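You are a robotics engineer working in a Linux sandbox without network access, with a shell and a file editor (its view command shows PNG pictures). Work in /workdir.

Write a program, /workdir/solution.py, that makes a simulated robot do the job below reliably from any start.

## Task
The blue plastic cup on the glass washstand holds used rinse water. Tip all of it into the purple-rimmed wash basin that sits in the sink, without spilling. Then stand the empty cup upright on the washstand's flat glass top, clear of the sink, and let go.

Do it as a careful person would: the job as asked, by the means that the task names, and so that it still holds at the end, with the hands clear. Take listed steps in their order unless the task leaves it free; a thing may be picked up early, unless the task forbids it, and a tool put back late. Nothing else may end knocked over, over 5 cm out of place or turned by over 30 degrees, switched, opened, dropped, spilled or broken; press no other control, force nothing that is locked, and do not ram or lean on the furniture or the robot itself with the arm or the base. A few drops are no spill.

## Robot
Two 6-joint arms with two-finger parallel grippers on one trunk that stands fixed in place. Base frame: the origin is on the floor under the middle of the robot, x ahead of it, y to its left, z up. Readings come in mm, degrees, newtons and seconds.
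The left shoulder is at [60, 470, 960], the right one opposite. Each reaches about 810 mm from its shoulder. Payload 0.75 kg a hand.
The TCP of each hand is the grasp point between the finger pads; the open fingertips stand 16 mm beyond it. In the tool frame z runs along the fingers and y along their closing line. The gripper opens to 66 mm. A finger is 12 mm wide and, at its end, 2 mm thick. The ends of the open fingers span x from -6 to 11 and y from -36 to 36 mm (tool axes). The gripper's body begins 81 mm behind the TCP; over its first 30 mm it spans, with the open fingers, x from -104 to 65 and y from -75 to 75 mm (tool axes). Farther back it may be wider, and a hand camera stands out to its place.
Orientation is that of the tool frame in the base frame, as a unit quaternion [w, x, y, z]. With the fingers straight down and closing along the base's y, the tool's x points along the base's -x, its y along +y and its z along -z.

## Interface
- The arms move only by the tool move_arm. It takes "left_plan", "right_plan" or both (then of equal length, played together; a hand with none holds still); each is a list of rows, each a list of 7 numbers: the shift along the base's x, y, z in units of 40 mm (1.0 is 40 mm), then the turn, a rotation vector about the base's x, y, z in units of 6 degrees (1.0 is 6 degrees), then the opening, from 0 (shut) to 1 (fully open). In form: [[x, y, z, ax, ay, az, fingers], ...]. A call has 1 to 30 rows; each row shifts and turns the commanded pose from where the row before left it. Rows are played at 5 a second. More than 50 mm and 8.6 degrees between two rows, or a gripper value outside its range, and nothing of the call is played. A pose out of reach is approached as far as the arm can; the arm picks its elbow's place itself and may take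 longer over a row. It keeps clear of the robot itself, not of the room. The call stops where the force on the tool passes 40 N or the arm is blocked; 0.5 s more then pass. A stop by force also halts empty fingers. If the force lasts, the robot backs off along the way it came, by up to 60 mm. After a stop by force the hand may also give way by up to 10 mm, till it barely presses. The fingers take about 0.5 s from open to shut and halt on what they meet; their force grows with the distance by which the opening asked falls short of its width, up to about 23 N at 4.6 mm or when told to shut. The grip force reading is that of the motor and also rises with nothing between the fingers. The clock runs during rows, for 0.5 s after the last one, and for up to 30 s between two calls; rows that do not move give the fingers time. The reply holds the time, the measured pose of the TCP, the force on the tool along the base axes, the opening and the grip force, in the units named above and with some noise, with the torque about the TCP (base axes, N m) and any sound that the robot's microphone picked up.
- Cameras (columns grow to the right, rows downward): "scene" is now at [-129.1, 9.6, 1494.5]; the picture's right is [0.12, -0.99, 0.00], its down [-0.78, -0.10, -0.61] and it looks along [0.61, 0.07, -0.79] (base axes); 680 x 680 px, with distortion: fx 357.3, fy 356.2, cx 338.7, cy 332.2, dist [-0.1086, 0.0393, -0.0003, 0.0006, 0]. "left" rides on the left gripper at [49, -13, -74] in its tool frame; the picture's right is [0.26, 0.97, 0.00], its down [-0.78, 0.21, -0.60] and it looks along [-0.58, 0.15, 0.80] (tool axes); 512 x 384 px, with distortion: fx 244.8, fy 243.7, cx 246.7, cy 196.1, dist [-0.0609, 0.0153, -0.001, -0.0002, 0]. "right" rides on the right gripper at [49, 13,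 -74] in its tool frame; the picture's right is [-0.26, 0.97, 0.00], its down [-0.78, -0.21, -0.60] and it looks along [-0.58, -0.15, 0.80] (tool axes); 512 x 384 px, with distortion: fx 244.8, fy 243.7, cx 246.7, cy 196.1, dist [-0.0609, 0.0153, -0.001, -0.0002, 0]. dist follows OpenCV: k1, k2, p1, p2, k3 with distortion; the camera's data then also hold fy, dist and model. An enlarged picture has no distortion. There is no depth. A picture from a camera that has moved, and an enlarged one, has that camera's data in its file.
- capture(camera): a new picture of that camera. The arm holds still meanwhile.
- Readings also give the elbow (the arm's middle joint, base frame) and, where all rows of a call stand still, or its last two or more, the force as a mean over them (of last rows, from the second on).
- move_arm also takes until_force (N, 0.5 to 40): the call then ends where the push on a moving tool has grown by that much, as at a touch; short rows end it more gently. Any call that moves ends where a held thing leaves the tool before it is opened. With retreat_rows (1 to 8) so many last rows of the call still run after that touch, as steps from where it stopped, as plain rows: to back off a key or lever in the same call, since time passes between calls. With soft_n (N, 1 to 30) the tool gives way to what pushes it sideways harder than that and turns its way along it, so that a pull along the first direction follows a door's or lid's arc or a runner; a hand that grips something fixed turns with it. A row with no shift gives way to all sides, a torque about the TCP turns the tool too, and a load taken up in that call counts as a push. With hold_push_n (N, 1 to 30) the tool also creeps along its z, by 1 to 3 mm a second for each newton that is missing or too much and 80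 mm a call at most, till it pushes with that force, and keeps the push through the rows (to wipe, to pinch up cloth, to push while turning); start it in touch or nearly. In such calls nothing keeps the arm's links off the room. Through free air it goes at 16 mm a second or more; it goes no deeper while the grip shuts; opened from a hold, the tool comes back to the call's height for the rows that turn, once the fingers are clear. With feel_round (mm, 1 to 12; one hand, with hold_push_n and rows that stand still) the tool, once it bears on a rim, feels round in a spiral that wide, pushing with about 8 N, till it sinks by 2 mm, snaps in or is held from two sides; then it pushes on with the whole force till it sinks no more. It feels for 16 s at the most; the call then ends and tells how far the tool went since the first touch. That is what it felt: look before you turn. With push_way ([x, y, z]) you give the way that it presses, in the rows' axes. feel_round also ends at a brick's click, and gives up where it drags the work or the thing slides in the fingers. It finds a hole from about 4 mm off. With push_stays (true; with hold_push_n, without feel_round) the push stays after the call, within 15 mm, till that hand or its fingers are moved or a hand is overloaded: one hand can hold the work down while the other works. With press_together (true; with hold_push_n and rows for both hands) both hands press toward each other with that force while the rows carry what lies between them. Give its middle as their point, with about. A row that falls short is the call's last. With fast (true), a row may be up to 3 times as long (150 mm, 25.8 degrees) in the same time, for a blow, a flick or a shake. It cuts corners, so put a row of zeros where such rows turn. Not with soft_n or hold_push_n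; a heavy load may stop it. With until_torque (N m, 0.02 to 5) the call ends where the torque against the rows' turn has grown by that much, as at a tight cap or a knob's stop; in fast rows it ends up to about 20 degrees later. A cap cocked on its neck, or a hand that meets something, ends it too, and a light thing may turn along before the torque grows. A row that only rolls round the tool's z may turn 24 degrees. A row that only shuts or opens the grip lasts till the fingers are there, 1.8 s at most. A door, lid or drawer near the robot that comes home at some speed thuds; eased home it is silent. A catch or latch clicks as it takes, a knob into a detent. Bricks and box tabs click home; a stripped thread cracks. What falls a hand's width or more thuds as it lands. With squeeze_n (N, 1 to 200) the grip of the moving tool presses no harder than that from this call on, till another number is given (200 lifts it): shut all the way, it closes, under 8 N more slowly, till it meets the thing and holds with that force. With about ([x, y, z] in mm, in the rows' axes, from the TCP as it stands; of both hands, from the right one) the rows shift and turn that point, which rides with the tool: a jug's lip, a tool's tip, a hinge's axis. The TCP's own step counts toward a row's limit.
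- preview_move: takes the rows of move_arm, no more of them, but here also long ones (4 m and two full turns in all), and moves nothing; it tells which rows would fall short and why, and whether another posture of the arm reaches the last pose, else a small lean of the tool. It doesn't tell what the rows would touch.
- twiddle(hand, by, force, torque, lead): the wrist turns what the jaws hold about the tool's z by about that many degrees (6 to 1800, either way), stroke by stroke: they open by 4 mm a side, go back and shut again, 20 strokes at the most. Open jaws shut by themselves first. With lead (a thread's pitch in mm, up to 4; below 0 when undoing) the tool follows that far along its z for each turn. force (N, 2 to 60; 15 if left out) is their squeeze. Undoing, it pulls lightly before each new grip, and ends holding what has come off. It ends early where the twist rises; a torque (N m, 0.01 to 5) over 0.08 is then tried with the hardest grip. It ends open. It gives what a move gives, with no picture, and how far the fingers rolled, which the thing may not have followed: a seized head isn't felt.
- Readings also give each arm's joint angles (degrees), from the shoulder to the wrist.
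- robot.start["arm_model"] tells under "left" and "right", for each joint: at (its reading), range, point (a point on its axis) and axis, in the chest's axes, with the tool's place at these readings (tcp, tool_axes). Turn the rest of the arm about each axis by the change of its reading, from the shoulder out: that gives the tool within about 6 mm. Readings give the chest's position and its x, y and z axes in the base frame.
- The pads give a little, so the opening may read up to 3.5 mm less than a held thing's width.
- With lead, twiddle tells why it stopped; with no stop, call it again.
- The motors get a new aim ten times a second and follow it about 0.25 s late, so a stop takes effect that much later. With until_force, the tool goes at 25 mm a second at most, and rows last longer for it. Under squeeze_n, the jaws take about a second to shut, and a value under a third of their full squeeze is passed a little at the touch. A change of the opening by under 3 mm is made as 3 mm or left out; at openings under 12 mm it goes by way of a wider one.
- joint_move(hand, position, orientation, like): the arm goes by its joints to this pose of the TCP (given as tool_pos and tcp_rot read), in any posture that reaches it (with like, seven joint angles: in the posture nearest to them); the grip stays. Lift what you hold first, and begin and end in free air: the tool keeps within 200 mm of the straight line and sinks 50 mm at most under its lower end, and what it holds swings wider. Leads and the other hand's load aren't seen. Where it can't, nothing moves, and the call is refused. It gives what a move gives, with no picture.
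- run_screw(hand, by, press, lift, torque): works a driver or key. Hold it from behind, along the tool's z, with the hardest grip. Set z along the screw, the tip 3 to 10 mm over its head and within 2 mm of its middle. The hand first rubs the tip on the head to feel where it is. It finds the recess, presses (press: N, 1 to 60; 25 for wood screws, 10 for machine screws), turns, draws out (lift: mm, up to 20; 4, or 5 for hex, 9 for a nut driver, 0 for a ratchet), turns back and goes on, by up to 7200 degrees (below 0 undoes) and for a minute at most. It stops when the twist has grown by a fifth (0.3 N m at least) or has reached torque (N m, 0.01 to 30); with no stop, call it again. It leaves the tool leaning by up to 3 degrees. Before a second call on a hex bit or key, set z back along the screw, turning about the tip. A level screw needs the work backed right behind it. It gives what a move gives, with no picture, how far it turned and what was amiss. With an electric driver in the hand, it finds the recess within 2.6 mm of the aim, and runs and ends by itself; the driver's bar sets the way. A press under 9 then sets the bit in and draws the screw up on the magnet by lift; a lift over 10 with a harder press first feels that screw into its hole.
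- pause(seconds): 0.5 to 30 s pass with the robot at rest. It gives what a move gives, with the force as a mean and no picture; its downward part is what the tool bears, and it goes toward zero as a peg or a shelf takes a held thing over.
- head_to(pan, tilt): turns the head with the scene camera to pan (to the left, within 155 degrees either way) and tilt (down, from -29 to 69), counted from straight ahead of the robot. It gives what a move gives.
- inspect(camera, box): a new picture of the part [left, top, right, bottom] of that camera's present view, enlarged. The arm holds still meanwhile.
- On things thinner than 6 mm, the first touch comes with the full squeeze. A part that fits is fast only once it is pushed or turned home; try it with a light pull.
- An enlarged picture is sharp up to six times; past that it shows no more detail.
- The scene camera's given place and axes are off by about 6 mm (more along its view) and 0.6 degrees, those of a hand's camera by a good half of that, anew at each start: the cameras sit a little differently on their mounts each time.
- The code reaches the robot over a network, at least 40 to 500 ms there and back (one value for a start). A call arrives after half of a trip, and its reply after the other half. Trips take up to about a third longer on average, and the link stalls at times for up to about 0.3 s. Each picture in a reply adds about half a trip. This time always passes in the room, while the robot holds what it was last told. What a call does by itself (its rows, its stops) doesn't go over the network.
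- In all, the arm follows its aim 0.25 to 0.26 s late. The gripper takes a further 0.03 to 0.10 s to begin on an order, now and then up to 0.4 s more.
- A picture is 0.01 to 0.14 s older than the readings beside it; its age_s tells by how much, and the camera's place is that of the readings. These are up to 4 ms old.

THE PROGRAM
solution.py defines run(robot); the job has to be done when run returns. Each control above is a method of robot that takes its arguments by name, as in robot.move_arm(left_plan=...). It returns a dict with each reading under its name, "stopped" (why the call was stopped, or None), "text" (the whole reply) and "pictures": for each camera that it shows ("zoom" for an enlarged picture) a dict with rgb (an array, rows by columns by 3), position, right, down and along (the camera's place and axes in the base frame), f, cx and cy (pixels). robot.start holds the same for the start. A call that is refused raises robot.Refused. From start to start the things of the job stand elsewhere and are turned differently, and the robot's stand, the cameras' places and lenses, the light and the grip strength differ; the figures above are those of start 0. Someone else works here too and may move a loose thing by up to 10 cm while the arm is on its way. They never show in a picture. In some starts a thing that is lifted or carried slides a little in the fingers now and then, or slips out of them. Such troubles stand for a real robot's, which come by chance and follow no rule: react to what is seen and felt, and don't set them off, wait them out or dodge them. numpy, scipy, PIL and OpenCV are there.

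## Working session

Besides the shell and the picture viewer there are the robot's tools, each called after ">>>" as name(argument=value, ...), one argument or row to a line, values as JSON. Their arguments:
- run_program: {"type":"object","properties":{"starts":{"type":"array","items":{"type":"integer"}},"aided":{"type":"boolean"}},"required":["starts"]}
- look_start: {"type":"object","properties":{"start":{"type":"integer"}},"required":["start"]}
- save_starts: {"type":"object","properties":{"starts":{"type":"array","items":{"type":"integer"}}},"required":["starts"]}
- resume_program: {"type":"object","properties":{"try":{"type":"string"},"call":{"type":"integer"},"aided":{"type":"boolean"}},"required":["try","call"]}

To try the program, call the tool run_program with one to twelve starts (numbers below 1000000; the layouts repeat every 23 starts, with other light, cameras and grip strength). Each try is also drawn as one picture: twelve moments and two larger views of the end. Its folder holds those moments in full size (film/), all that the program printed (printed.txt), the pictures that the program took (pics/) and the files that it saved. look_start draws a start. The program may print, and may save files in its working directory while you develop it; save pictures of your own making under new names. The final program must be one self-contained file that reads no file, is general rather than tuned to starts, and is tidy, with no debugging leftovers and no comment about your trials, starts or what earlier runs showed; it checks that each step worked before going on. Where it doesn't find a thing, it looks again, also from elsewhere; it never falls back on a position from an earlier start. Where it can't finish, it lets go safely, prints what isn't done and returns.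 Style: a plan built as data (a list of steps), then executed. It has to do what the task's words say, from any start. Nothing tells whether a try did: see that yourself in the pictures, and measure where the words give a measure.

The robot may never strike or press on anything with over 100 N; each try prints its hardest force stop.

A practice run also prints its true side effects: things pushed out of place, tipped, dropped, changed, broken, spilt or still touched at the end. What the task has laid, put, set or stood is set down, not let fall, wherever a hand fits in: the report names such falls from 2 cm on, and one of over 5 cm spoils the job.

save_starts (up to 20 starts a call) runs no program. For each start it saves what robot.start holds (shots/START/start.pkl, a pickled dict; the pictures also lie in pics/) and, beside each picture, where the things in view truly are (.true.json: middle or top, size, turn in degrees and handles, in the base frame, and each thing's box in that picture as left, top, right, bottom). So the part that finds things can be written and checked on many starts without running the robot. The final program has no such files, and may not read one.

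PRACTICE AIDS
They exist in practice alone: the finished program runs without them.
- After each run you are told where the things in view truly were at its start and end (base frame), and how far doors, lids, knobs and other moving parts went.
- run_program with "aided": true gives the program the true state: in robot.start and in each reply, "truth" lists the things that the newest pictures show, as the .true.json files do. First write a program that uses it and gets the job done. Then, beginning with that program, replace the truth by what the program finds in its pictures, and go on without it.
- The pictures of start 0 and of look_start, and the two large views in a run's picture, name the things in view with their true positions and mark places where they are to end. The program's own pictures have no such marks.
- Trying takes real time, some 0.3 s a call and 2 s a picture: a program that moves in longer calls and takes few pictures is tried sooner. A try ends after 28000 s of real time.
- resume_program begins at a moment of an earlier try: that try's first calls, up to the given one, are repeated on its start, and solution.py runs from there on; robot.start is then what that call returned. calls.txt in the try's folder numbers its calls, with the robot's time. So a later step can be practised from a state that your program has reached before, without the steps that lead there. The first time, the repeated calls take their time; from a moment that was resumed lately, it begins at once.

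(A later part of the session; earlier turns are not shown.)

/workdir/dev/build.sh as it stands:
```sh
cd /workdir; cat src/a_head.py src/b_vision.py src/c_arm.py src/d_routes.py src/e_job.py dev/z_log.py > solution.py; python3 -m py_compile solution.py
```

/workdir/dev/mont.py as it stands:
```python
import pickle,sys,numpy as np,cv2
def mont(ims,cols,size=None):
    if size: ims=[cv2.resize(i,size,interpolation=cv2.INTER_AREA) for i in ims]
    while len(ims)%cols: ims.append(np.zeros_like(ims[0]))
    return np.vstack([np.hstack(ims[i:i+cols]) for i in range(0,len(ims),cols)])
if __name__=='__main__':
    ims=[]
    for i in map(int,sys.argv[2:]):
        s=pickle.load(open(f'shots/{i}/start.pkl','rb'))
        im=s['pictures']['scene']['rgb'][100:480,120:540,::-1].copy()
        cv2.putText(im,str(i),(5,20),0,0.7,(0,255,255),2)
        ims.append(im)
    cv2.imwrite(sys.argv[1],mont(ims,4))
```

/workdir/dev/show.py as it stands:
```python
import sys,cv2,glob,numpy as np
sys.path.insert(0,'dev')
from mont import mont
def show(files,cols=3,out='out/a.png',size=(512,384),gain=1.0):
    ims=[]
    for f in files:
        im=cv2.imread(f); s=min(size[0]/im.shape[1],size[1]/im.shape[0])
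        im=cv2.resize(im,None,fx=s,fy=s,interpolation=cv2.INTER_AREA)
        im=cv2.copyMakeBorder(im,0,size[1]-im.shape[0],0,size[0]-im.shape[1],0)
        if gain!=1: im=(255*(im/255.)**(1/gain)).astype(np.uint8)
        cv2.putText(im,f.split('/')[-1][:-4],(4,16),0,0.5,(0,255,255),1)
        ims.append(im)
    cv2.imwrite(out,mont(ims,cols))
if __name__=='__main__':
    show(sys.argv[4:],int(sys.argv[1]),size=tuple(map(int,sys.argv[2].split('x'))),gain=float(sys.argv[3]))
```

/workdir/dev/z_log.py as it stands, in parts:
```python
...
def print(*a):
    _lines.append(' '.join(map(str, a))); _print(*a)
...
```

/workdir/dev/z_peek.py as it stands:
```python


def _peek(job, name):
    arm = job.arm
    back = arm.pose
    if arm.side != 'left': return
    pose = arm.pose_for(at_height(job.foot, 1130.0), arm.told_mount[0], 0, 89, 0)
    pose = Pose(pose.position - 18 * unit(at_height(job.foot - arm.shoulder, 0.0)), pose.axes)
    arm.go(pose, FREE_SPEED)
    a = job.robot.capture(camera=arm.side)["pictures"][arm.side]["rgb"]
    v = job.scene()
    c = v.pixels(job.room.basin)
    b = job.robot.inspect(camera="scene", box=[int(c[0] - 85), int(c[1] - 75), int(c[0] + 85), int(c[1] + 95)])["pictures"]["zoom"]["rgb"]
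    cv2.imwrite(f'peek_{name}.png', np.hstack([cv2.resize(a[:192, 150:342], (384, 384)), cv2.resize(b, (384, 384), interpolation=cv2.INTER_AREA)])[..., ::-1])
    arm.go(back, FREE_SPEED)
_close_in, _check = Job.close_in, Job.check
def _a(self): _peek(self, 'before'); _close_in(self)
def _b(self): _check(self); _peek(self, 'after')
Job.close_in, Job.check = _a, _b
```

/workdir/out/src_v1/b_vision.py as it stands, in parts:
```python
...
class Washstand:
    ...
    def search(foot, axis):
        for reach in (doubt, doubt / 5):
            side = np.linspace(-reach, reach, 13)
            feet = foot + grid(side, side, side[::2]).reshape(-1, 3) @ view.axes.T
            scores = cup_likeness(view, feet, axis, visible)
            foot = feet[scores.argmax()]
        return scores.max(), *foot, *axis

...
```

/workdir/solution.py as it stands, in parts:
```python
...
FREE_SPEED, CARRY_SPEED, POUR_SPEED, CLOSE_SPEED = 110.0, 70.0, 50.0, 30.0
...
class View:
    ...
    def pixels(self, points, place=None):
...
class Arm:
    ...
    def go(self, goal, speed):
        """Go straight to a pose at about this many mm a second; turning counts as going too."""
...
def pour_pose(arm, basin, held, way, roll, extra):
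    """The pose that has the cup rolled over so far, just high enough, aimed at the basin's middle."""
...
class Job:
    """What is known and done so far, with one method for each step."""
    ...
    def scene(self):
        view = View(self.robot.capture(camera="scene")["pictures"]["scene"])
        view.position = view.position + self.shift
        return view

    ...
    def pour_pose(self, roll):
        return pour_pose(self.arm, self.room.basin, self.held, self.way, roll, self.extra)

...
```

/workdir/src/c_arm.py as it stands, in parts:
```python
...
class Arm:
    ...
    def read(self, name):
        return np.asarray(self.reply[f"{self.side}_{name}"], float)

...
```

View /workdir/out/a.png

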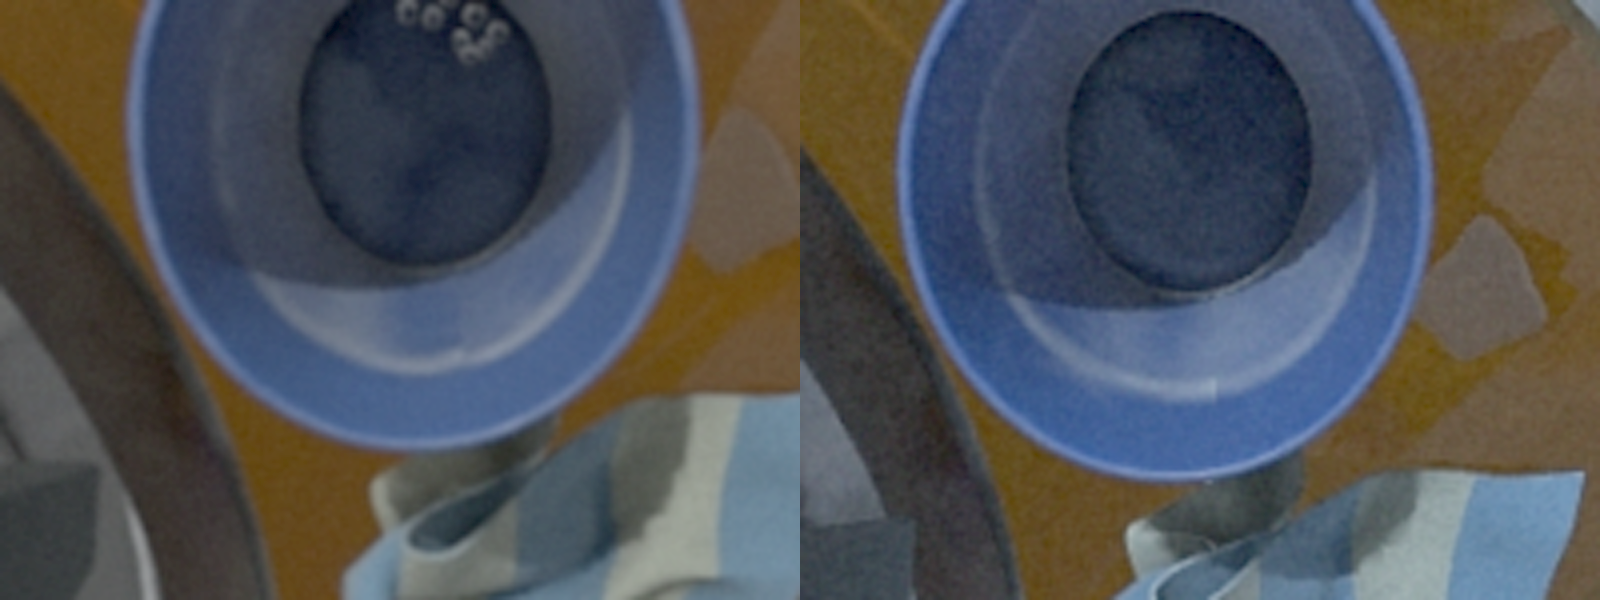

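View /workdir/runs/013_start114/film.png

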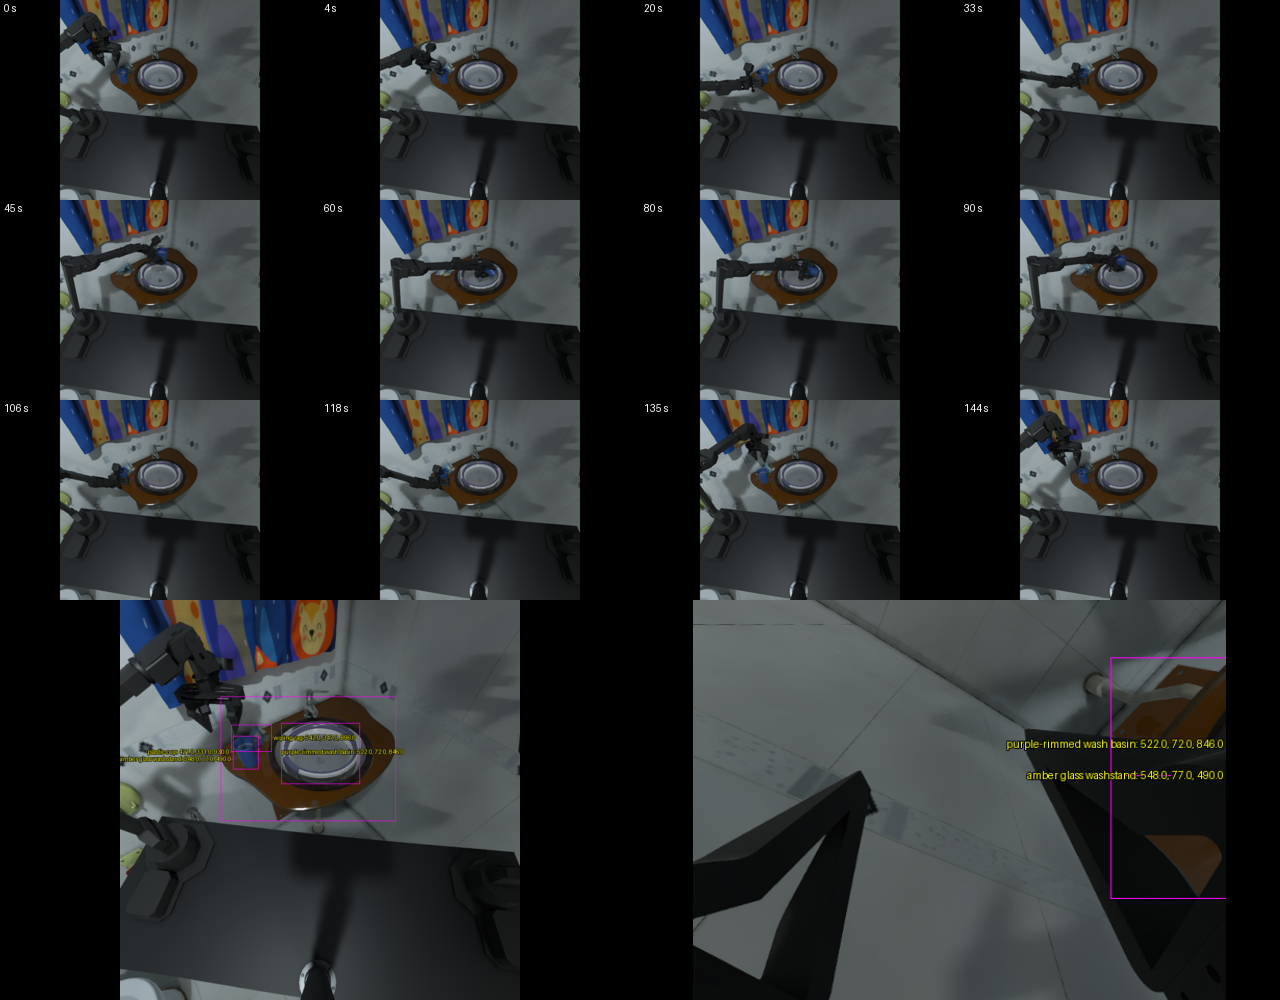

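```bash
cd /workdir; cat > dev/z_pourpics.py <<'EOF'


_tip, _drain = Job.tip, Job.drain
_shots = []
def _snap(job):
    v = job.scene()
    c = v.pixels(job.room.basin + (0, 0, 30))
    _shots.append(cv2.resize(job.robot.inspect(camera="scene", box=[int(c[0] - 75), int(c[1] - 75), int(c[0] + 75), int(c[1] + 75)])["pictures"]["zoom"]["rgb"], (500, 500), interpolation=cv2.INTER_AREA))
    cv2.imwrite(f'pour{len(_shots)}.png', _shots[-1][..., ::-1])
def _t(self, roll):
    if roll > 50:
        self.roll = (roll + self.roll) / 2; self.arm.go(self.pour_pose(self.roll), POUR_SPEED); _snap(self)
    _tip(self, roll)
    if roll > 50: _snap(self)
def _d(self): _drain(self); _snap(self)
Job.tip, Job.drain = _t, _d
EOF
sh dev/build.sh; cat dev/z_peek.py dev/z_pourpics.py >> solution.py; python3 -m py_compile solution.py
```

```text
(no output)
```

>>> run_program(
  starts=[114],
  aided=true,
)

```text
start 114: the program ran to its end; ended at 145 s after 90 calls; force stops 0; side effects: none; picture: runs/014_start114/film.png
truly, at the start (base frame, mm): plastic cup middle [419.0, 332.0, 930.0], turned -44.0 degrees; purple-rimmed wash basin middle [522.0, 72.0, 846.0], turned -42.0 degrees; amber glass washstand middle [548.0, 77.0, 490.0], turned -45.0 degrees; wiping rag middle [542.0, 347.0, 896.0], its own corners [[482.0, 432.0, 881.0], [467.0, 356.0, 890.0], [586.0, 291.0, 887.0], [573.0, 332.0, 883.0]], 38% lying open
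truly, at the end (base frame, mm): plastic cup middle [423.0, 331.0, 930.0], turned -40.0 degrees; purple-rimmed wash basin middle [522.0, 72.0, 846.0], turned -42.0 degrees; amber glass washstand middle [548.0, 77.0, 490.0], turned -45.0 degrees; wiping rag middle [542.0, 347.0, 896.0], its own corners [[482.0, 432.0, 881.0], [467.0, 356.0, 890.0], [586.0, 291.0, 887.0], [573.0, 332.0, 883.0]], 38% lying open
truly, parts that move: mixer collar turns from -60 (shut) to 60 (open) degrees: 50.2 at the start, 50.2 to 50.2 on the way, 50.2 at the end; mixer lever turns from 0 (shut) to 28 (open) degrees: -0 at the start, -0 to -0 on the way, -0 at the end; low wall tap lever turns from 0 (shut) to 80 (open) degrees: 0 at the start, 0 to 0 on the way, 0 at the end
Done: the water is in the basin, and the empty cup stands on the glass.
```

```bash
cd /workdir; P=runs/014_start114; python3 dev/show.py 4 400x400 1.4 $P/pour[1-9].png $P/peek_before.png $P/peek_after.png;  python3 dev/brief.py 014_start114 | grep "tilt" | cut -c1-150
```

```text
[23] left [([420.0, 331.0, 930.0], 0)] ag0.98 lk0.84 tool[23.0 0.1 17.2] cup[418 333 930] tilt 0
[25] left [([416.0, 333.0, 983.0], 3)] ag0.79 lk0.64 tool[35 -0.5 25.9] cup[414 335 984] tilt 0
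[28] left [([521.0, 64.0, 984.0], 0)] ag0.94 lk0.63 tool[35 -0.4 26.8] cup[519 67 983] tilt 0
[30] left [([497.0, 36.0, 989.0], 23)] ag0.78 lk0.64 tool[35 -0.7 27.2] cup[495 39 988] tilt 23
[35] left [([483.0, 16.0, 991.0], 43)] ag0.91 lk0.71 tool[36 -0.7 27.9] cup[481 18.2 989] tilt 44
[42] left [([477.0, -4.0, 978.0], 64)] ag0.76 lk0.75 tool[36 -0.3 28.0] cup[476 -1.3 976] tilt 64
[49] left [([490.0, -18.0, 978.0], 89)] ag0.88 lk0.71 tool[35 -0.1 26.9] cup[488 -15.2 977] tilt 89
[56] left [([524.0, -15.0, 1009.0], 116)] ag0.84 lk0.70 tool[35 -0.2 26.6] cup[522 -11.5 1007] tilt 116
[60] left [([524.0, -15.0, 1009.0], 116)] ag0.84 lk0.68 tool[35 -0.2 26.6] cup[522 -11.6 1007] tilt 116
[66] left [([521.0, 64.0, 986.0], 0)] ag0.84 lk0.64 tool[35 -0.2 26.8] cup[519 68 985] tilt 0
[69] left [([418.0, 331.0, 984.0], 0)] ag0.81 lk0.56 tool[36 -0.2 27.4] cup[416 334 983] tilt 0
[71] left [([418.0, 330.0, 959.0], 1)] ag0.84 lk0.59 tool[35 -0.2 26.0] cup[416 333 960] tilt 0
[79] left [([423.0, 331.0, 931.0], 1)] ag0.94 lk0.60 tool[36 -0.1 26.0] cup[421 334 932] tilt 0
```

View /workdir/out/a.png

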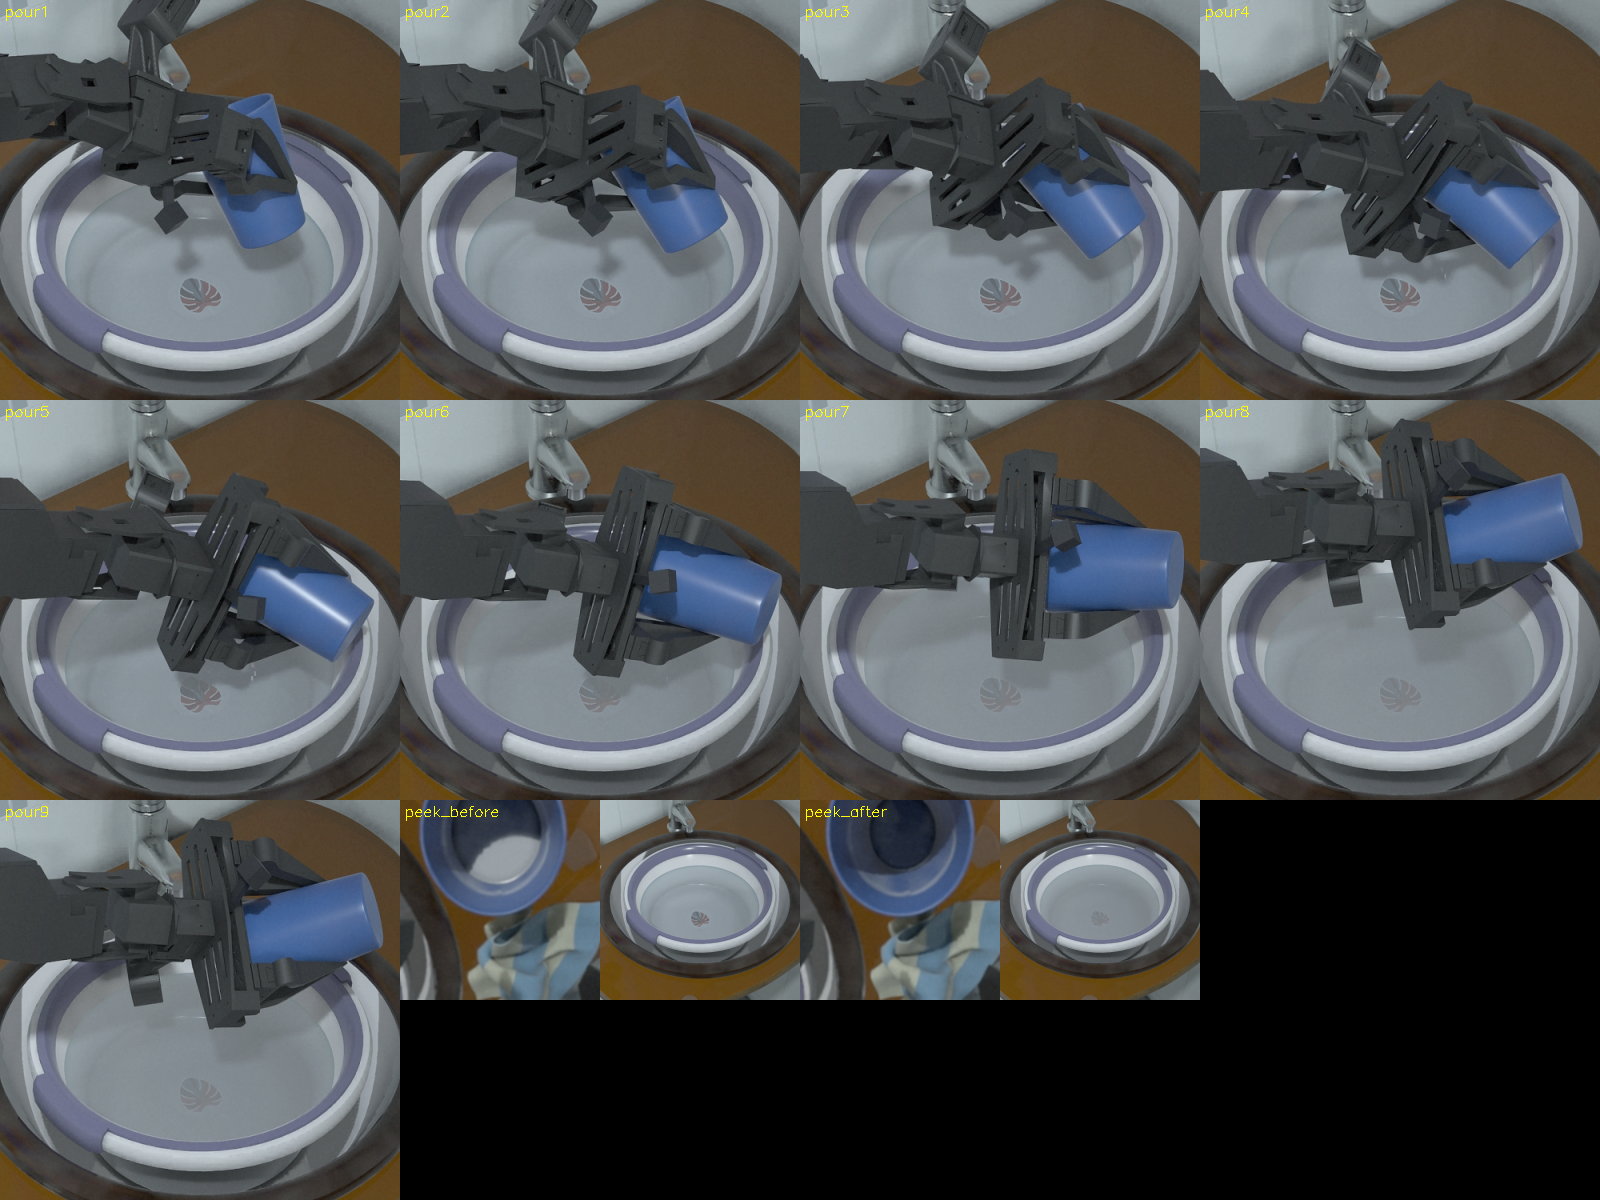

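```bash
cd /workdir; cat > dev/held.py <<'EOF'
import sys, ast, re, numpy as np
for run in sys.argv[1:]:
    L = open(f'/workdir/runs/{run}/debug.txt').read().splitlines()
    out = []; last = None; op = None
    for i, l in enumerate(L):
        m = re.search(r'\[(\d+)\].*open=(\S+)', l)
        if m: n, op = m[1], float(m[2])
        if "'up'" in l and 'agreed' in L[i - 1]:
            d = ast.literal_eval(L[i - 1].strip()[5:]); u = ast.literal_eval(l.strip()[5:])
            f, a = np.array(d['foot']), np.array(d['axis']); pitch = np.degrees(np.arctan2(-a[2], -a[0]))
            h = -f @ a; deep = (f + h * a) @ np.array([a[2], 0, -a[0]])
            cur = np.array([pitch, h, deep])
            if last is None or np.abs(cur - last).max() > 2.5:
                out.append(f"[{n}] tilt {np.degrees(np.arccos(np.clip(u['up'][2], -1, 1))):.0f}: p{pitch:.0f} h{h:.0f} d{deep:.0f} o{op:.0f}"); last = cur
    print(run, ' | '.join(out))
EOF
python3 dev/held.py $(cd runs; ls -d 01[1-4]*)
```

```text
011_start101 [19] tilt 0: p39 h28 d-1 o60
011_start102 [17] tilt 0: p38 h28 d-0 o60
011_start105 [23] tilt 0: p38 h29 d-1 o60
012_start106 [24] tilt 0: p38 h29 d-0 o60 | [26] tilt 0: p43 h27 d-2 o60 | [29] tilt 0: p38 h29 d0 o60
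012_start107 [22] tilt 0: p38 h28 d-1 o60 | [49] tilt 0: p40 h24 d0 o58 | [59] tilt 0: p39 h21 d1 o58
012_start108 [26] tilt 0: p38 h30 d-1 o60 | [28] tilt 0: p41 h29 d-3 o60 | [31] tilt 0: p38 h30 d-1 o60
012_start122 [35] tilt 0: p38 h30 d0 o60
013_start109 [28] tilt 0: p38 h29 d0 o60
013_start110 [28] tilt 0: p38 h29 d-0 o60 | [49] tilt 0: p37 h25 d-2 o58 | [53] tilt 0: p34 h23 d-3 o57
013_start111 [26] tilt 0: p38 h29 d0 o60
013_start112 [28] tilt 0: p37 h31 d-1 o60 | [33] tilt 0: p36 h30 d-4 o59 | [43] tilt 117: p34 h27 d-5 o58 | [53] tilt 0: p31 h21 d-7 o56
013_start113 [22] tilt 0: p38 h29 d0 o60 | [24] tilt 8: p45 h41 d-4 o62 | [38] tilt 18: p56 h42 d-5 o62 | [51] tilt 117: p57 h39 d-6 o60 | [57] tilt 0: p59 h36 d-7 o60 | [60] tilt 0: p97 h8 d-0 o59 | [65] tilt 0: p99 h9 d2 o59 | [69] tilt 0: p63 h28 d-2 o59 | [71] tilt 0: p99 h28 d-1 o59 | [80] tilt 20: p83 h15 d-10 o59 | [85] tilt 20: p99 h7 d3 o59 | [91] tilt 20: p100 h2 d2 o59
013_start114 [22] tilt 0: p38 h29 d-1 o60 | [36] tilt 91: p35 h29 d-3 o58 | [44] tilt 0: p35 h22 d-8 o56 | [50] tilt 0: p34 h17 d-11 o55
013_start115 [24] tilt 0: p38 h29 d0 o60
013_start116 [28] tilt 0: p39 h28 d2 o60
014_start114 [22] tilt 0: p38 h29 d-1 o60 | [24] tilt 0: p41 h43 d-4 o62
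```

```bash
cd /workdir && sh dev/build.sh && wc -l src/* solution.py && cat src/a_head.py src/b_vision.py
```

```text
   105 src/a_head.py
   294 src/b_vision.py
   249 src/c_arm.py
    90 src/d_routes.py
   330 src/e_job.py
  1095 solution.py
  2163 total
"""Empty the blue cup into the wash basin and stand it on the washstand's glass top.

The head camera finds the washstand, the basin and the cup. One hand takes the cup from the side,
low down where it is narrower than the jaws, steered by the hand's own camera. The wrist rolls to
pour, and the cup is set down by touch on the roomiest spot of the glass.
Lengths are in mm, angles in degrees.
"""
from collections import namedtuple
from functools import partial

import cv2
import numpy as np
from scipy.linalg import block_diag
from scipy.ndimage import map_coordinates
from scipy.optimize import least_squares
from scipy.spatial import cKDTree
from scipy.spatial.transform import Rotation

UP = np.array([0.0, 0.0, 1.0])

# The cup, a tapered tumbler.
CUP_HEIGHT, CUP_FOOT_RADIUS, CUP_RIM_RADIUS = 100.0, 28.5, 36.7

# The washstand, in its own frame: origin in the middle of the sink, y toward the back wall.
GLASS_HEIGHT = 880.0
GLASS_HALF = np.array([(55, -240), (120, -228), (172, -210), (228, -177), (274, -138), (291, -113),
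                       (300, -86), (312, 23), (336, 83), (348, 135), (348, 178), (343, 211),
                       (326, 252), (310, 266)], float)
GLASS_OUTLINE = np.vstack([GLASS_HALF, GLASS_HALF[::-1] * (-1, 1)]) + (8, -3)
SINK_RADIUS, SINK_HEIGHT = 212.0, 888.0
BACK_WALL, SIDE_WALL = 260.0, 365.0
CURTAIN_FRONT, CURTAIN_HEM = 190.0, 1120.0
TAP_POSTS = ((102.0, 205.0, 105.0, 1025.0), (66.0, 128.0, 42.0, 970.0))  # x, y, radius, top
CLUTTER_HEIGHT = 935.0

# The basin: its purple band, and the whole rim with the handles.
BAND_RADIUS, BAND_HEIGHT = 139.0, 895.0
BASIN_RADIUS, BASIN_HEIGHT = 162.0, 904.0

# The hand, in the tool frame. FINGER is the outline of the open finger on the +y side.
FULL_OPENING = 66.0
FINGER = np.array([(-20.4, 38.3, -40.0), (-1.2, 33.2, 16.0), (8.8, 33.7, 17.1), (19.9, 55.2, -36.0)])
HAND_BOXES = (((-28, 28), (-75, 75), (-125, -81)), ((35, 63), (-26, 26), (-95, -70)),
              ((-104, -50), (-28, 28), (-135, -81)), ((-45, 45), (-45, 45), (-230, -140)))

# The arms. Their six joints are counted from the shoulder out.
SHOULDERS = {"left": (60.0, 470.0, 960.0), "right": (60.0, -470.0, 960.0)}
UPPER_ARM, FOREARM, WRIST, ELBOW_BEND, FOREARM_RADIUS = 305.9, 300.0, 199.7, 11.25, 50.0
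JOINT_LOW, JOINT_HIGH = np.array([-170, -101, 25, -168, 9, -168]), np.array([170, 67, 174, 168, 123, 168])
JOINT_DOUBT = np.array([3.0, 2.0, 2.0, 5.0, 2.5, 3.5])  # how far a joint may stand from its reading
JOINT_PLAY = np.array([0.15, 0.37, 0.42, 0.18, 0.22, 0.18])  # how far friction holds it back
SHOULDER_PLAY, SHOULDER_SAG = 1.75e-3, 3.15e-3  # more at the second joint, for each mm of reach
FREE_SPEED, CARRY_SPEED, POUR_SPEED, CLOSE_SPEED = 110.0, 70.0, 50.0, 30.0

# The way the job is done. A bend is how far the hand points aside from the arm's upright plane;
# it keeps the wrist from standing straight, where the arm cannot follow.
GRIP_HEIGHT, GRIP_PITCH, GRIP_BENDS = 29.0, 38.0, (-22, 22, -35, 35, -50, 50)
LOOK_BACK, LOOK_HEIGHT, LOOK_PITCHES = 55.0, 150.0, (65.0, GRIP_PITCH)
APPROACH = (70.0, 44.0, 27.0, 13.0, 0.0)
CARRY_HEIGHTS = (70.0, 120.0, 170.0)
POUR_BEND, POUR_GAP, POUR_LEAD, POUR_ROLLS = 25.0, 28.0, 40.0, (0, 30, 55, 80, 110, 150)
AMPLE_CLEARANCE, LEAST_CLEARANCE = 22.0, 2.0
ATTEMPTS = 7

Cup = namedtuple("Cup", "foot axis")
Pose = namedtuple("Pose", "position axes")
Step = namedtuple("Step", "text action")


class Setback(Exception):
    """A step found that it did not work."""


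# ---------------------------------------------------------------------------------- geometry

def unit(vectors):
    return vectors / np.maximum(np.linalg.norm(vectors, axis=-1, keepdims=True), 1e-9)


def turn(vector):
    """The rotation matrix of a rotation vector in degrees."""
    return Rotation.from_rotvec(vector, degrees=True).as_matrix()


def angle_between(a, b):
    return np.degrees(np.arccos(np.clip((unit(a) * unit(b)).sum(-1), -1, 1)))


def heading(angle):
    """Level unit vectors at these angles from the x axis."""
    angle = np.radians(angle)
    return np.stack([np.cos(angle), np.sin(angle), np.zeros_like(angle)], -1)


def at_height(flat, height):
    return np.concatenate([flat[..., :2], np.full(flat.shape[:-1] + (1,), height)], -1)


def grid(*axes):
    return np.stack(np.meshgrid(*axes, indexing="ij"), -1)


def between(a, b, shares):
    return a + np.multiply.outer(shares, b - a)


# ------------------------------------------------------------------------------------ vision

class View:
    """A picture with its camera, placed in the base frame unless a place is given."""

    def __init__(self, picture, place=None):
        self.picture = picture
        self.position, self.axes = place or (
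            np.asarray(picture["position"], float),
            np.column_stack([picture[axis] for axis in ("right", "down", "along")]))
        rgb = cv2.GaussianBlur(picture["rgb"].astype(np.float32), (0, 0), 0.8)
        few = rgb[::4, ::4].reshape(-1, 3)
        grey = few[(few.min(1) > 0.7 * few.max(1)) & (few.sum(1) >= np.median(few.sum(1)))]
        white = np.median(grey, 0) + 1 if len(grey) > 50 else np.full(3, 90.0)
        self.rgb = rgb * (90.0 / white).astype(np.float32)
        red, green, blue = cv2.split(cv2.GaussianBlur(self.rgb, (0, 0), 0.8))
        self.amber = (red - blue) / (red + blue + 12)
        self.blue = np.clip((blue - np.maximum(red, 0.8 * green + 0.2 * red)) / (blue + 12) / 0.35, 0, 1)
        self.purple = np.clip((np.minimum(blue, 1.25 * red) - green) / (blue + green + 12), -0.02, 0.1)

    def pixels(self, points, place=None):
        position, axes = place or (self.position, self.axes)
        seen = (points - position) @ axes
        depth = np.maximum(seen[..., 2], 1.0)
        x, y = np.clip(seen[..., 0] / depth, -3, 3), np.clip(seen[..., 1] / depth, -3, 3)
        k1, k2, p1, p2, k3 = self.picture.get("dist", np.zeros(5))
        r2 = x * x + y * y
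        stretch = 1 + r2 * (k1 + r2 * (k2 + r2 * k3))
        x, y = (x * stretch + 2 * p1 * x * y + p2 * (r2 + 2 * x * x),
                y * stretch + 2 * p2 * x * y + p1 * (r2 + 2 * y * y))
        f = self.picture["f"]
        return np.stack([self.picture["cx"] + f * x,
                         self.picture["cy"] + self.picture.get("fy", f) * y], -1)

    def shows(self, pixels):
        return ((pixels > 2) & (pixels < np.array(self.rgb.shape[1::-1]) - 3)).all(-1)


def sample(field, pixels):
    if field.ndim == 3:
        return np.stack([sample(layer, pixels) for layer in np.moveaxis(field, 2, 0)], -1)
    return map_coordinates(field, [pixels[..., 1], pixels[..., 0]], order=1, mode="nearest")


def outward(pixels, ahead, inside):
    """Normals of an outline in the picture, pointing away from the pixels given as inside."""
    normals = unit(ahead - pixels)[..., ::-1] * (1, -1)
    return normals * np.sign(((pixels - inside) * normals).sum(-1, keepdims=True))


def falling(field):
    """Edge strength along lines of pixels: how fast the field falls on the way out."""
    return lambda lines: -np.gradient(sample(field, lines), axis=1)


def changing(rgb):
    """Edge strength along lines of pixels: how fast the colour changes."""
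    return lambda lines: np.linalg.norm(np.gradient(sample(rgb, lines), axis=1), axis=-1)


def fit_outline(outline, guess, spread, passes, visible):
    """Move a model's outline onto the edges of a picture.

    outline(values) gives its pixels and their normals. Each pass is (edge strength, reach in
    pixels). Returns the values, and the shares of the outline that are in view and on an edge.
    """
    values = np.array(guess, float)
    spread = np.asarray(spread, float)
    for strength, reach in passes:
        pixels, normals = outline(values)
        steps = np.arange(-reach - 0.5, reach + 0.6, 0.5)
        found = strength(pixels[:, None] + steps[:, None] * normals[:, None])
        peak = found[:, 1:-1].argmax(1) + 1
        before, best, after = (found[np.arange(len(peak)), peak + k] for k in (-1, 0, 1))
        bend = np.minimum(before - 2 * best + after, -1e-9)
        offsets = steps[peak] + np.clip(0.25 * (before - after) / bend, -0.25, 0.25)
        seen = visible(pixels)
        if seen.sum() < 8:
            return values, 0.0, 0.0
        trust = seen * np.clip(best / max(np.median(best[seen]), 1e-9), 0, 1)
        slopes = np.column_stack([((outline(values + nudge)[0] - pixels) * normals).sum(1) / 0.01
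                                  for nudge in 0.01 * np.diag(spread)])
        change = np.zeros(len(values))
        for tolerance in np.geomspace(reach, max(0.4, reach / 6), 8):
            weights = trust / (tolerance ** 2 + (offsets - slopes @ change) ** 2)
            change = np.linalg.solve(slopes.T @ (weights[:, None] * slopes) + np.eye(len(values)),
                                     slopes.T @ (weights * offsets) - (values - guess) / spread)
        values += change * spread
    return values, seen.mean(), (np.abs(offsets - slopes @ change) < 1.0)[seen].mean()


class Washstand:
    """The washstand's place in the base frame."""

    def __init__(self, x, y, yaw):
        self.origin, self.axes = np.array([x, y, 0.0]), turn(UP * yaw)

    def to_base(self, flat):
        return self.origin + at_height(flat, GLASS_HEIGHT) @ self.axes.T

    def to_own(self, points):
        return (points - self.origin) @ self.axes


def inside_glass(flat):
    """How far points in the washstand's frame lie inside the glass top's edge."""
    starts, sides = GLASS_OUTLINE, np.roll(GLASS_OUTLINE, -1, 0) - GLASS_OUTLINE
    away = flat[..., None, :2] - starts
    along = np.clip((away * sides).sum(-1) / (sides * sides).sum(-1), 0, 1)
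    distances = np.linalg.norm(away - along[..., None] * sides, axis=-1)
    leftward = sides[:, 0] * away[..., 1] - sides[:, 1] * away[..., 0]
    nearest = distances.argmin(-1)[..., None]
    return np.copysign(distances.min(-1), np.take_along_axis(leftward, nearest, -1)[..., 0])


def flat_room(flat):
    """How far points in the washstand's frame lie from both the glass's edge and the sink."""
    return np.minimum(inside_glass(flat), np.linalg.norm(flat[..., :2], axis=-1) - SINK_RADIUS)


def find_washstand(view):
    """Match the shape of the glass top to what is amber at its height."""
    cell, half = 12.0, 35
    floor = grid(np.arange(-500, 1500, cell), np.arange(-1300, 1300, cell))
    pixels = view.pixels(at_height(floor, GLASS_HEIGHT))
    amber = (np.clip(sample(view.amber, pixels) / 0.3, 0, 1) * view.shows(pixels)).astype(np.float32)
    side = cell * np.arange(-half, half + 1)
    room = flat_room(grid(side, side))
    shape = ((room > 0) * 1.0 - ((room < -10) & (room > -60))).astype(np.float32)
    matches = []
    for yaw in range(-180, 180, 5):
        turned = cv2.warpAffine(shape, cv2.getRotationMatrix2D((half, half), yaw, 1), shape.shape)
        scores = cv2.matchTemplate(amber, turned, cv2.TM_CCORR) / (room > 0).sum()
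        i, j = np.unravel_index(scores.argmax(), scores.shape)
        matches.append((scores.max(), *floor[i + half, j + half], yaw))
    score, *guess = max(matches)
    corners = zip(GLASS_OUTLINE, np.roll(GLASS_OUTLINE, -1, 0))
    edge = np.vstack([between(a, b, np.arange(0, 1, 15 / np.linalg.norm(b - a))) for a, b in corners])

    def outline(values):
        stand = Washstand(*values)
        pixels = view.pixels(stand.to_base(edge))
        return pixels, outward(pixels, np.roll(pixels, -1, 0), pixels.mean(0))

    passes = [(falling(np.clip(view.amber, 0, 0.4)), reach) for reach in (10, 6, 4)]
    values, _, agreed = fit_outline(outline, guess, (20, 20, 4), passes, view.shows)
    return Washstand(*values) if score > 0.4 and agreed > 0.25 else None


def find_basin(view, stand):
    """The middle of the basin: where its purple band fits, in the sink."""
    side = np.arange(-60, 61, 3.0)
    middles = at_height(stand.to_base(grid(side, side).reshape(-1, 2)), BAND_HEIGHT)
    spokes = heading(np.arange(0, 360, 8.0))
    inner, band, outer = (sample(view.purple, view.pixels(middles[:, None] + spokes * radius))
                          for radius in BAND_RADIUS + np.array([-24, 0, 24]))
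    scores = (band - (inner + outer) / 2).mean(1)
    return middles[scores.argmax()] if scores.max() > 0.02 else None


def cup_outline(view, foot, axis):
    """Pixels and normals of the cup's silhouette: both sides, the foot and the rim.

    foot may hold many places at once.
    """
    foot, axis = np.asarray(foot)[..., None, :], unit(axis)
    eye = view.position - foot
    rise = (eye * axis).sum(-1, keepdims=True)
    level = eye - rise * axis
    near = unit(level)
    across = np.cross(axis, near)
    taper = (CUP_RIM_RADIUS - CUP_FOOT_RADIUS) / CUP_HEIGHT
    graze = np.arccos(np.clip((CUP_FOOT_RADIUS + taper * rise)
                              / np.linalg.norm(level, axis=-1, keepdims=True), -0.99, 0.99))
    wall = np.linspace(5, CUP_HEIGHT - 3, 24)[:, None]
    arc = np.linspace(-0.92, 0.92, 16)[:, None]
    front, back = graze * arc, np.pi + (np.pi - graze) * arc
    angles = np.concatenate([graze + 0 * wall, -graze + 0 * wall, np.where(rise > 0, front, back),
                             np.where(rise > CUP_HEIGHT, back, front)], -2)
    heights = np.vstack([wall, wall, 0 * arc + 0.8, 0 * arc + CUP_HEIGHT - 0.3])
    on_wall = (np.arange(len(heights)) < 2 * len(wall))[:, None]

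    def project(angle, height):
        spoke = np.cos(angle) * near + np.sin(angle) * across
        return view.pixels(foot + height * axis + (CUP_FOOT_RADIUS + taper * height) * spoke)

    pixels = project(angles, heights)
    ahead = project(angles + 0.01 * ~on_wall, heights + 0.5 * on_wall)
    return pixels, outward(pixels, ahead, view.pixels(foot + axis * CUP_HEIGHT / 2))


def cup_likeness(view, feet, axis, visible):
    """For each place, how much bluer the picture is just inside the cup's outline than outside."""
    pixels, normals = cup_outline(view, feet, axis)
    step = 0.06 * np.linalg.norm(pixels - pixels.mean(-2, keepdims=True), axis=-1).mean(-1)
    step = (step[..., None, None] + 1.5) * normals
    seen = visible(pixels)
    contrast = sample(view.blue, pixels - step) - sample(view.blue, pixels + step)
    return (contrast * seen).sum(-1) / np.maximum(seen.sum(-1), 0.5 * seen.shape[-1])


def find_cup(view, stand):
    """The foot of the cup where it stands upright on the glass."""
    spots = grid(np.arange(-350, 370, 7.0), np.arange(-250, 260, 7.0)).reshape(-1, 2)
    feet = stand.to_base(spots[flat_room(spots) > -10])
    scores = cup_likeness(view, feet, UP, view.shows)
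    passes = [(falling(view.blue), 5), (falling(view.blue), 3), (changing(view.rgb), 2)]
    values, _, agreed = fit_outline(lambda v: cup_outline(view, at_height(v, GLASS_HEIGHT), UP),
                                    feet[scores.argmax(), :2], (10, 10), passes, view.shows)
    return at_height(values, GLASS_HEIGHT) if scores.max() > 0.4 and agreed > 0.4 else None


def find_clutter(view, stand, cup):
    """Points on the glass that something other than the cup covers, such as the rag."""
    spots = grid(np.arange(-350, 370, 5.0), np.arange(-250, 260, 5.0))
    points = stand.to_base(spots)
    pixels = view.pixels(points)
    hidden = np.zeros(view.amber.shape, np.uint8)
    rim, normals = cup_outline(view, *cup)
    cv2.fillConvexPoly(hidden, cv2.convexHull(np.round(rim + 2 * normals).astype(np.int32)), 1)
    covered = (flat_room(spots) > 6) & view.shows(pixels) & (sample(hidden, pixels) == 0)
    covered &= (sample(view.amber, pixels) < 0.2) & (sample(view.rgb, pixels).max(-1) > 35)
    covered = cv2.morphologyEx(covered.astype(np.uint8), cv2.MORPH_OPEN, np.ones((3, 3), np.uint8))
    _, labels, sizes, _ = cv2.connectedComponentsWithStats(covered)
    return points[(labels > 0) & (sizes[labels, cv2.CC_STAT_AREA] >= 60)]


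def fingers(opening):
    """The outlines of both fingers in the tool frame."""
    finger = FINGER - (0, (FULL_OPENING - opening) / 2, 0)
    return np.array([finger, finger * (1, -1, 1)])


def find_mount(pictures, nominal):
    """Where the hand's camera truly sits, from its pictures of the open fingers.

    The brightest of several pictures leaves the fingers dark against a light ground.
    """
    view = View(dict(pictures[0], rgb=np.max([p["rgb"] for p in pictures], 0)), nominal)
    dark = -np.log(view.rgb.max(2) + 10)
    edges = [(0, 1, np.linspace(0, 0.96, 24)), (1, 2, np.linspace(0.25, 0.75, 6)),
             (2, 3, np.linspace(0.04, 1, 24))]
    pair = fingers(FULL_OPENING)
    points, ahead = (np.vstack([between(f[a], f[b], shares + more) for f in pair for a, b, shares in edges])
                     for more in (0, 0.01))
    inside = np.repeat(pair.mean(1), len(points) // 2, 0)

    def place(values):
        return nominal[0] + values[:3], turn(values[3:]) @ nominal[1]

    def outline(values):
        pixels, *others = (view.pixels(p, place(values)) for p in (points, ahead, inside))
        return pixels, outward(pixels, *others)

    side = np.arange(-12, 12.1, 1.2)
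    shifts = grid(side, side, side).reshape(-1, 3)
    pixels, step = view.pixels(points - shifts[:, None]), 4 * outline(np.zeros(6))[1]
    scores = np.clip(sample(dark, pixels - step) - sample(dark, pixels + step), -0.6, 0.6).mean(1)
    passes = [(falling(dark), 6), (falling(-view.rgb.max(2)), 3), (falling(-view.rgb.max(2)), 2)]
    values, _, agreed = fit_outline(outline, np.r_[shifts[scores.argmax()], 0, 0, 0],
                                    (3, 3, 3, 0.1, 0.1, 0.1), passes, view.shows)
    return place(values) if agreed > 0.75 else None


def sight_cup(view, opening, guesses, doubt):
    """The cup in the tool frame, looked for within doubt mm of any of the guesses."""
    hidden = np.zeros(view.amber.shape, np.uint8)
    for finger in fingers(opening):
        longer = np.vstack([finger, finger[[0, 3]] + 0.25 * (finger[[0, 3]] - finger[[1, 2]])])
        hull = cv2.convexHull(np.round(view.pixels(longer)).astype(np.int32))
        cv2.fillConvexPoly(hidden, hull, 1)
        cv2.polylines(hidden, [hull], True, 1, 9)

    def visible(pixels):
        return view.shows(pixels) & (sample(hidden, pixels) == 0)

    def search(foot, axis):
        for reach in (doubt, doubt / 5):
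            side = np.linspace(-reach, reach, 13)
            feet = foot + grid(side, side, side[::2]).reshape(-1, 3) @ view.axes.T
            scores = cup_likeness(view, feet, axis, visible)
            foot = feet[scores.argmax()]
        return scores.max(), *foot, *axis

    _, *guess = max(search(*cup) for cup in guesses)
    passes = [(falling(view.blue), reach) for reach in (14, 8, 5)]
    passes += [(changing(view.rgb), reach) for reach in (4, 3, 2)]
    values, seen, agreed = fit_outline(lambda v: cup_outline(view, v[:3], v[3:]), guess,
                                       (8, 8, 8, 0.05, 0.05, 0.05), passes, visible)
    found = Cup(values[:3], unit(values[3:]))
    likeness = cup_likeness(view, *found, visible)
    note(seen=seen, agreed=agreed, likeness=likeness, foot=found.foot, axis=found.axis)
    return found if seen > 0.3 and agreed > 0.6 and likeness > 0.35 else None
```

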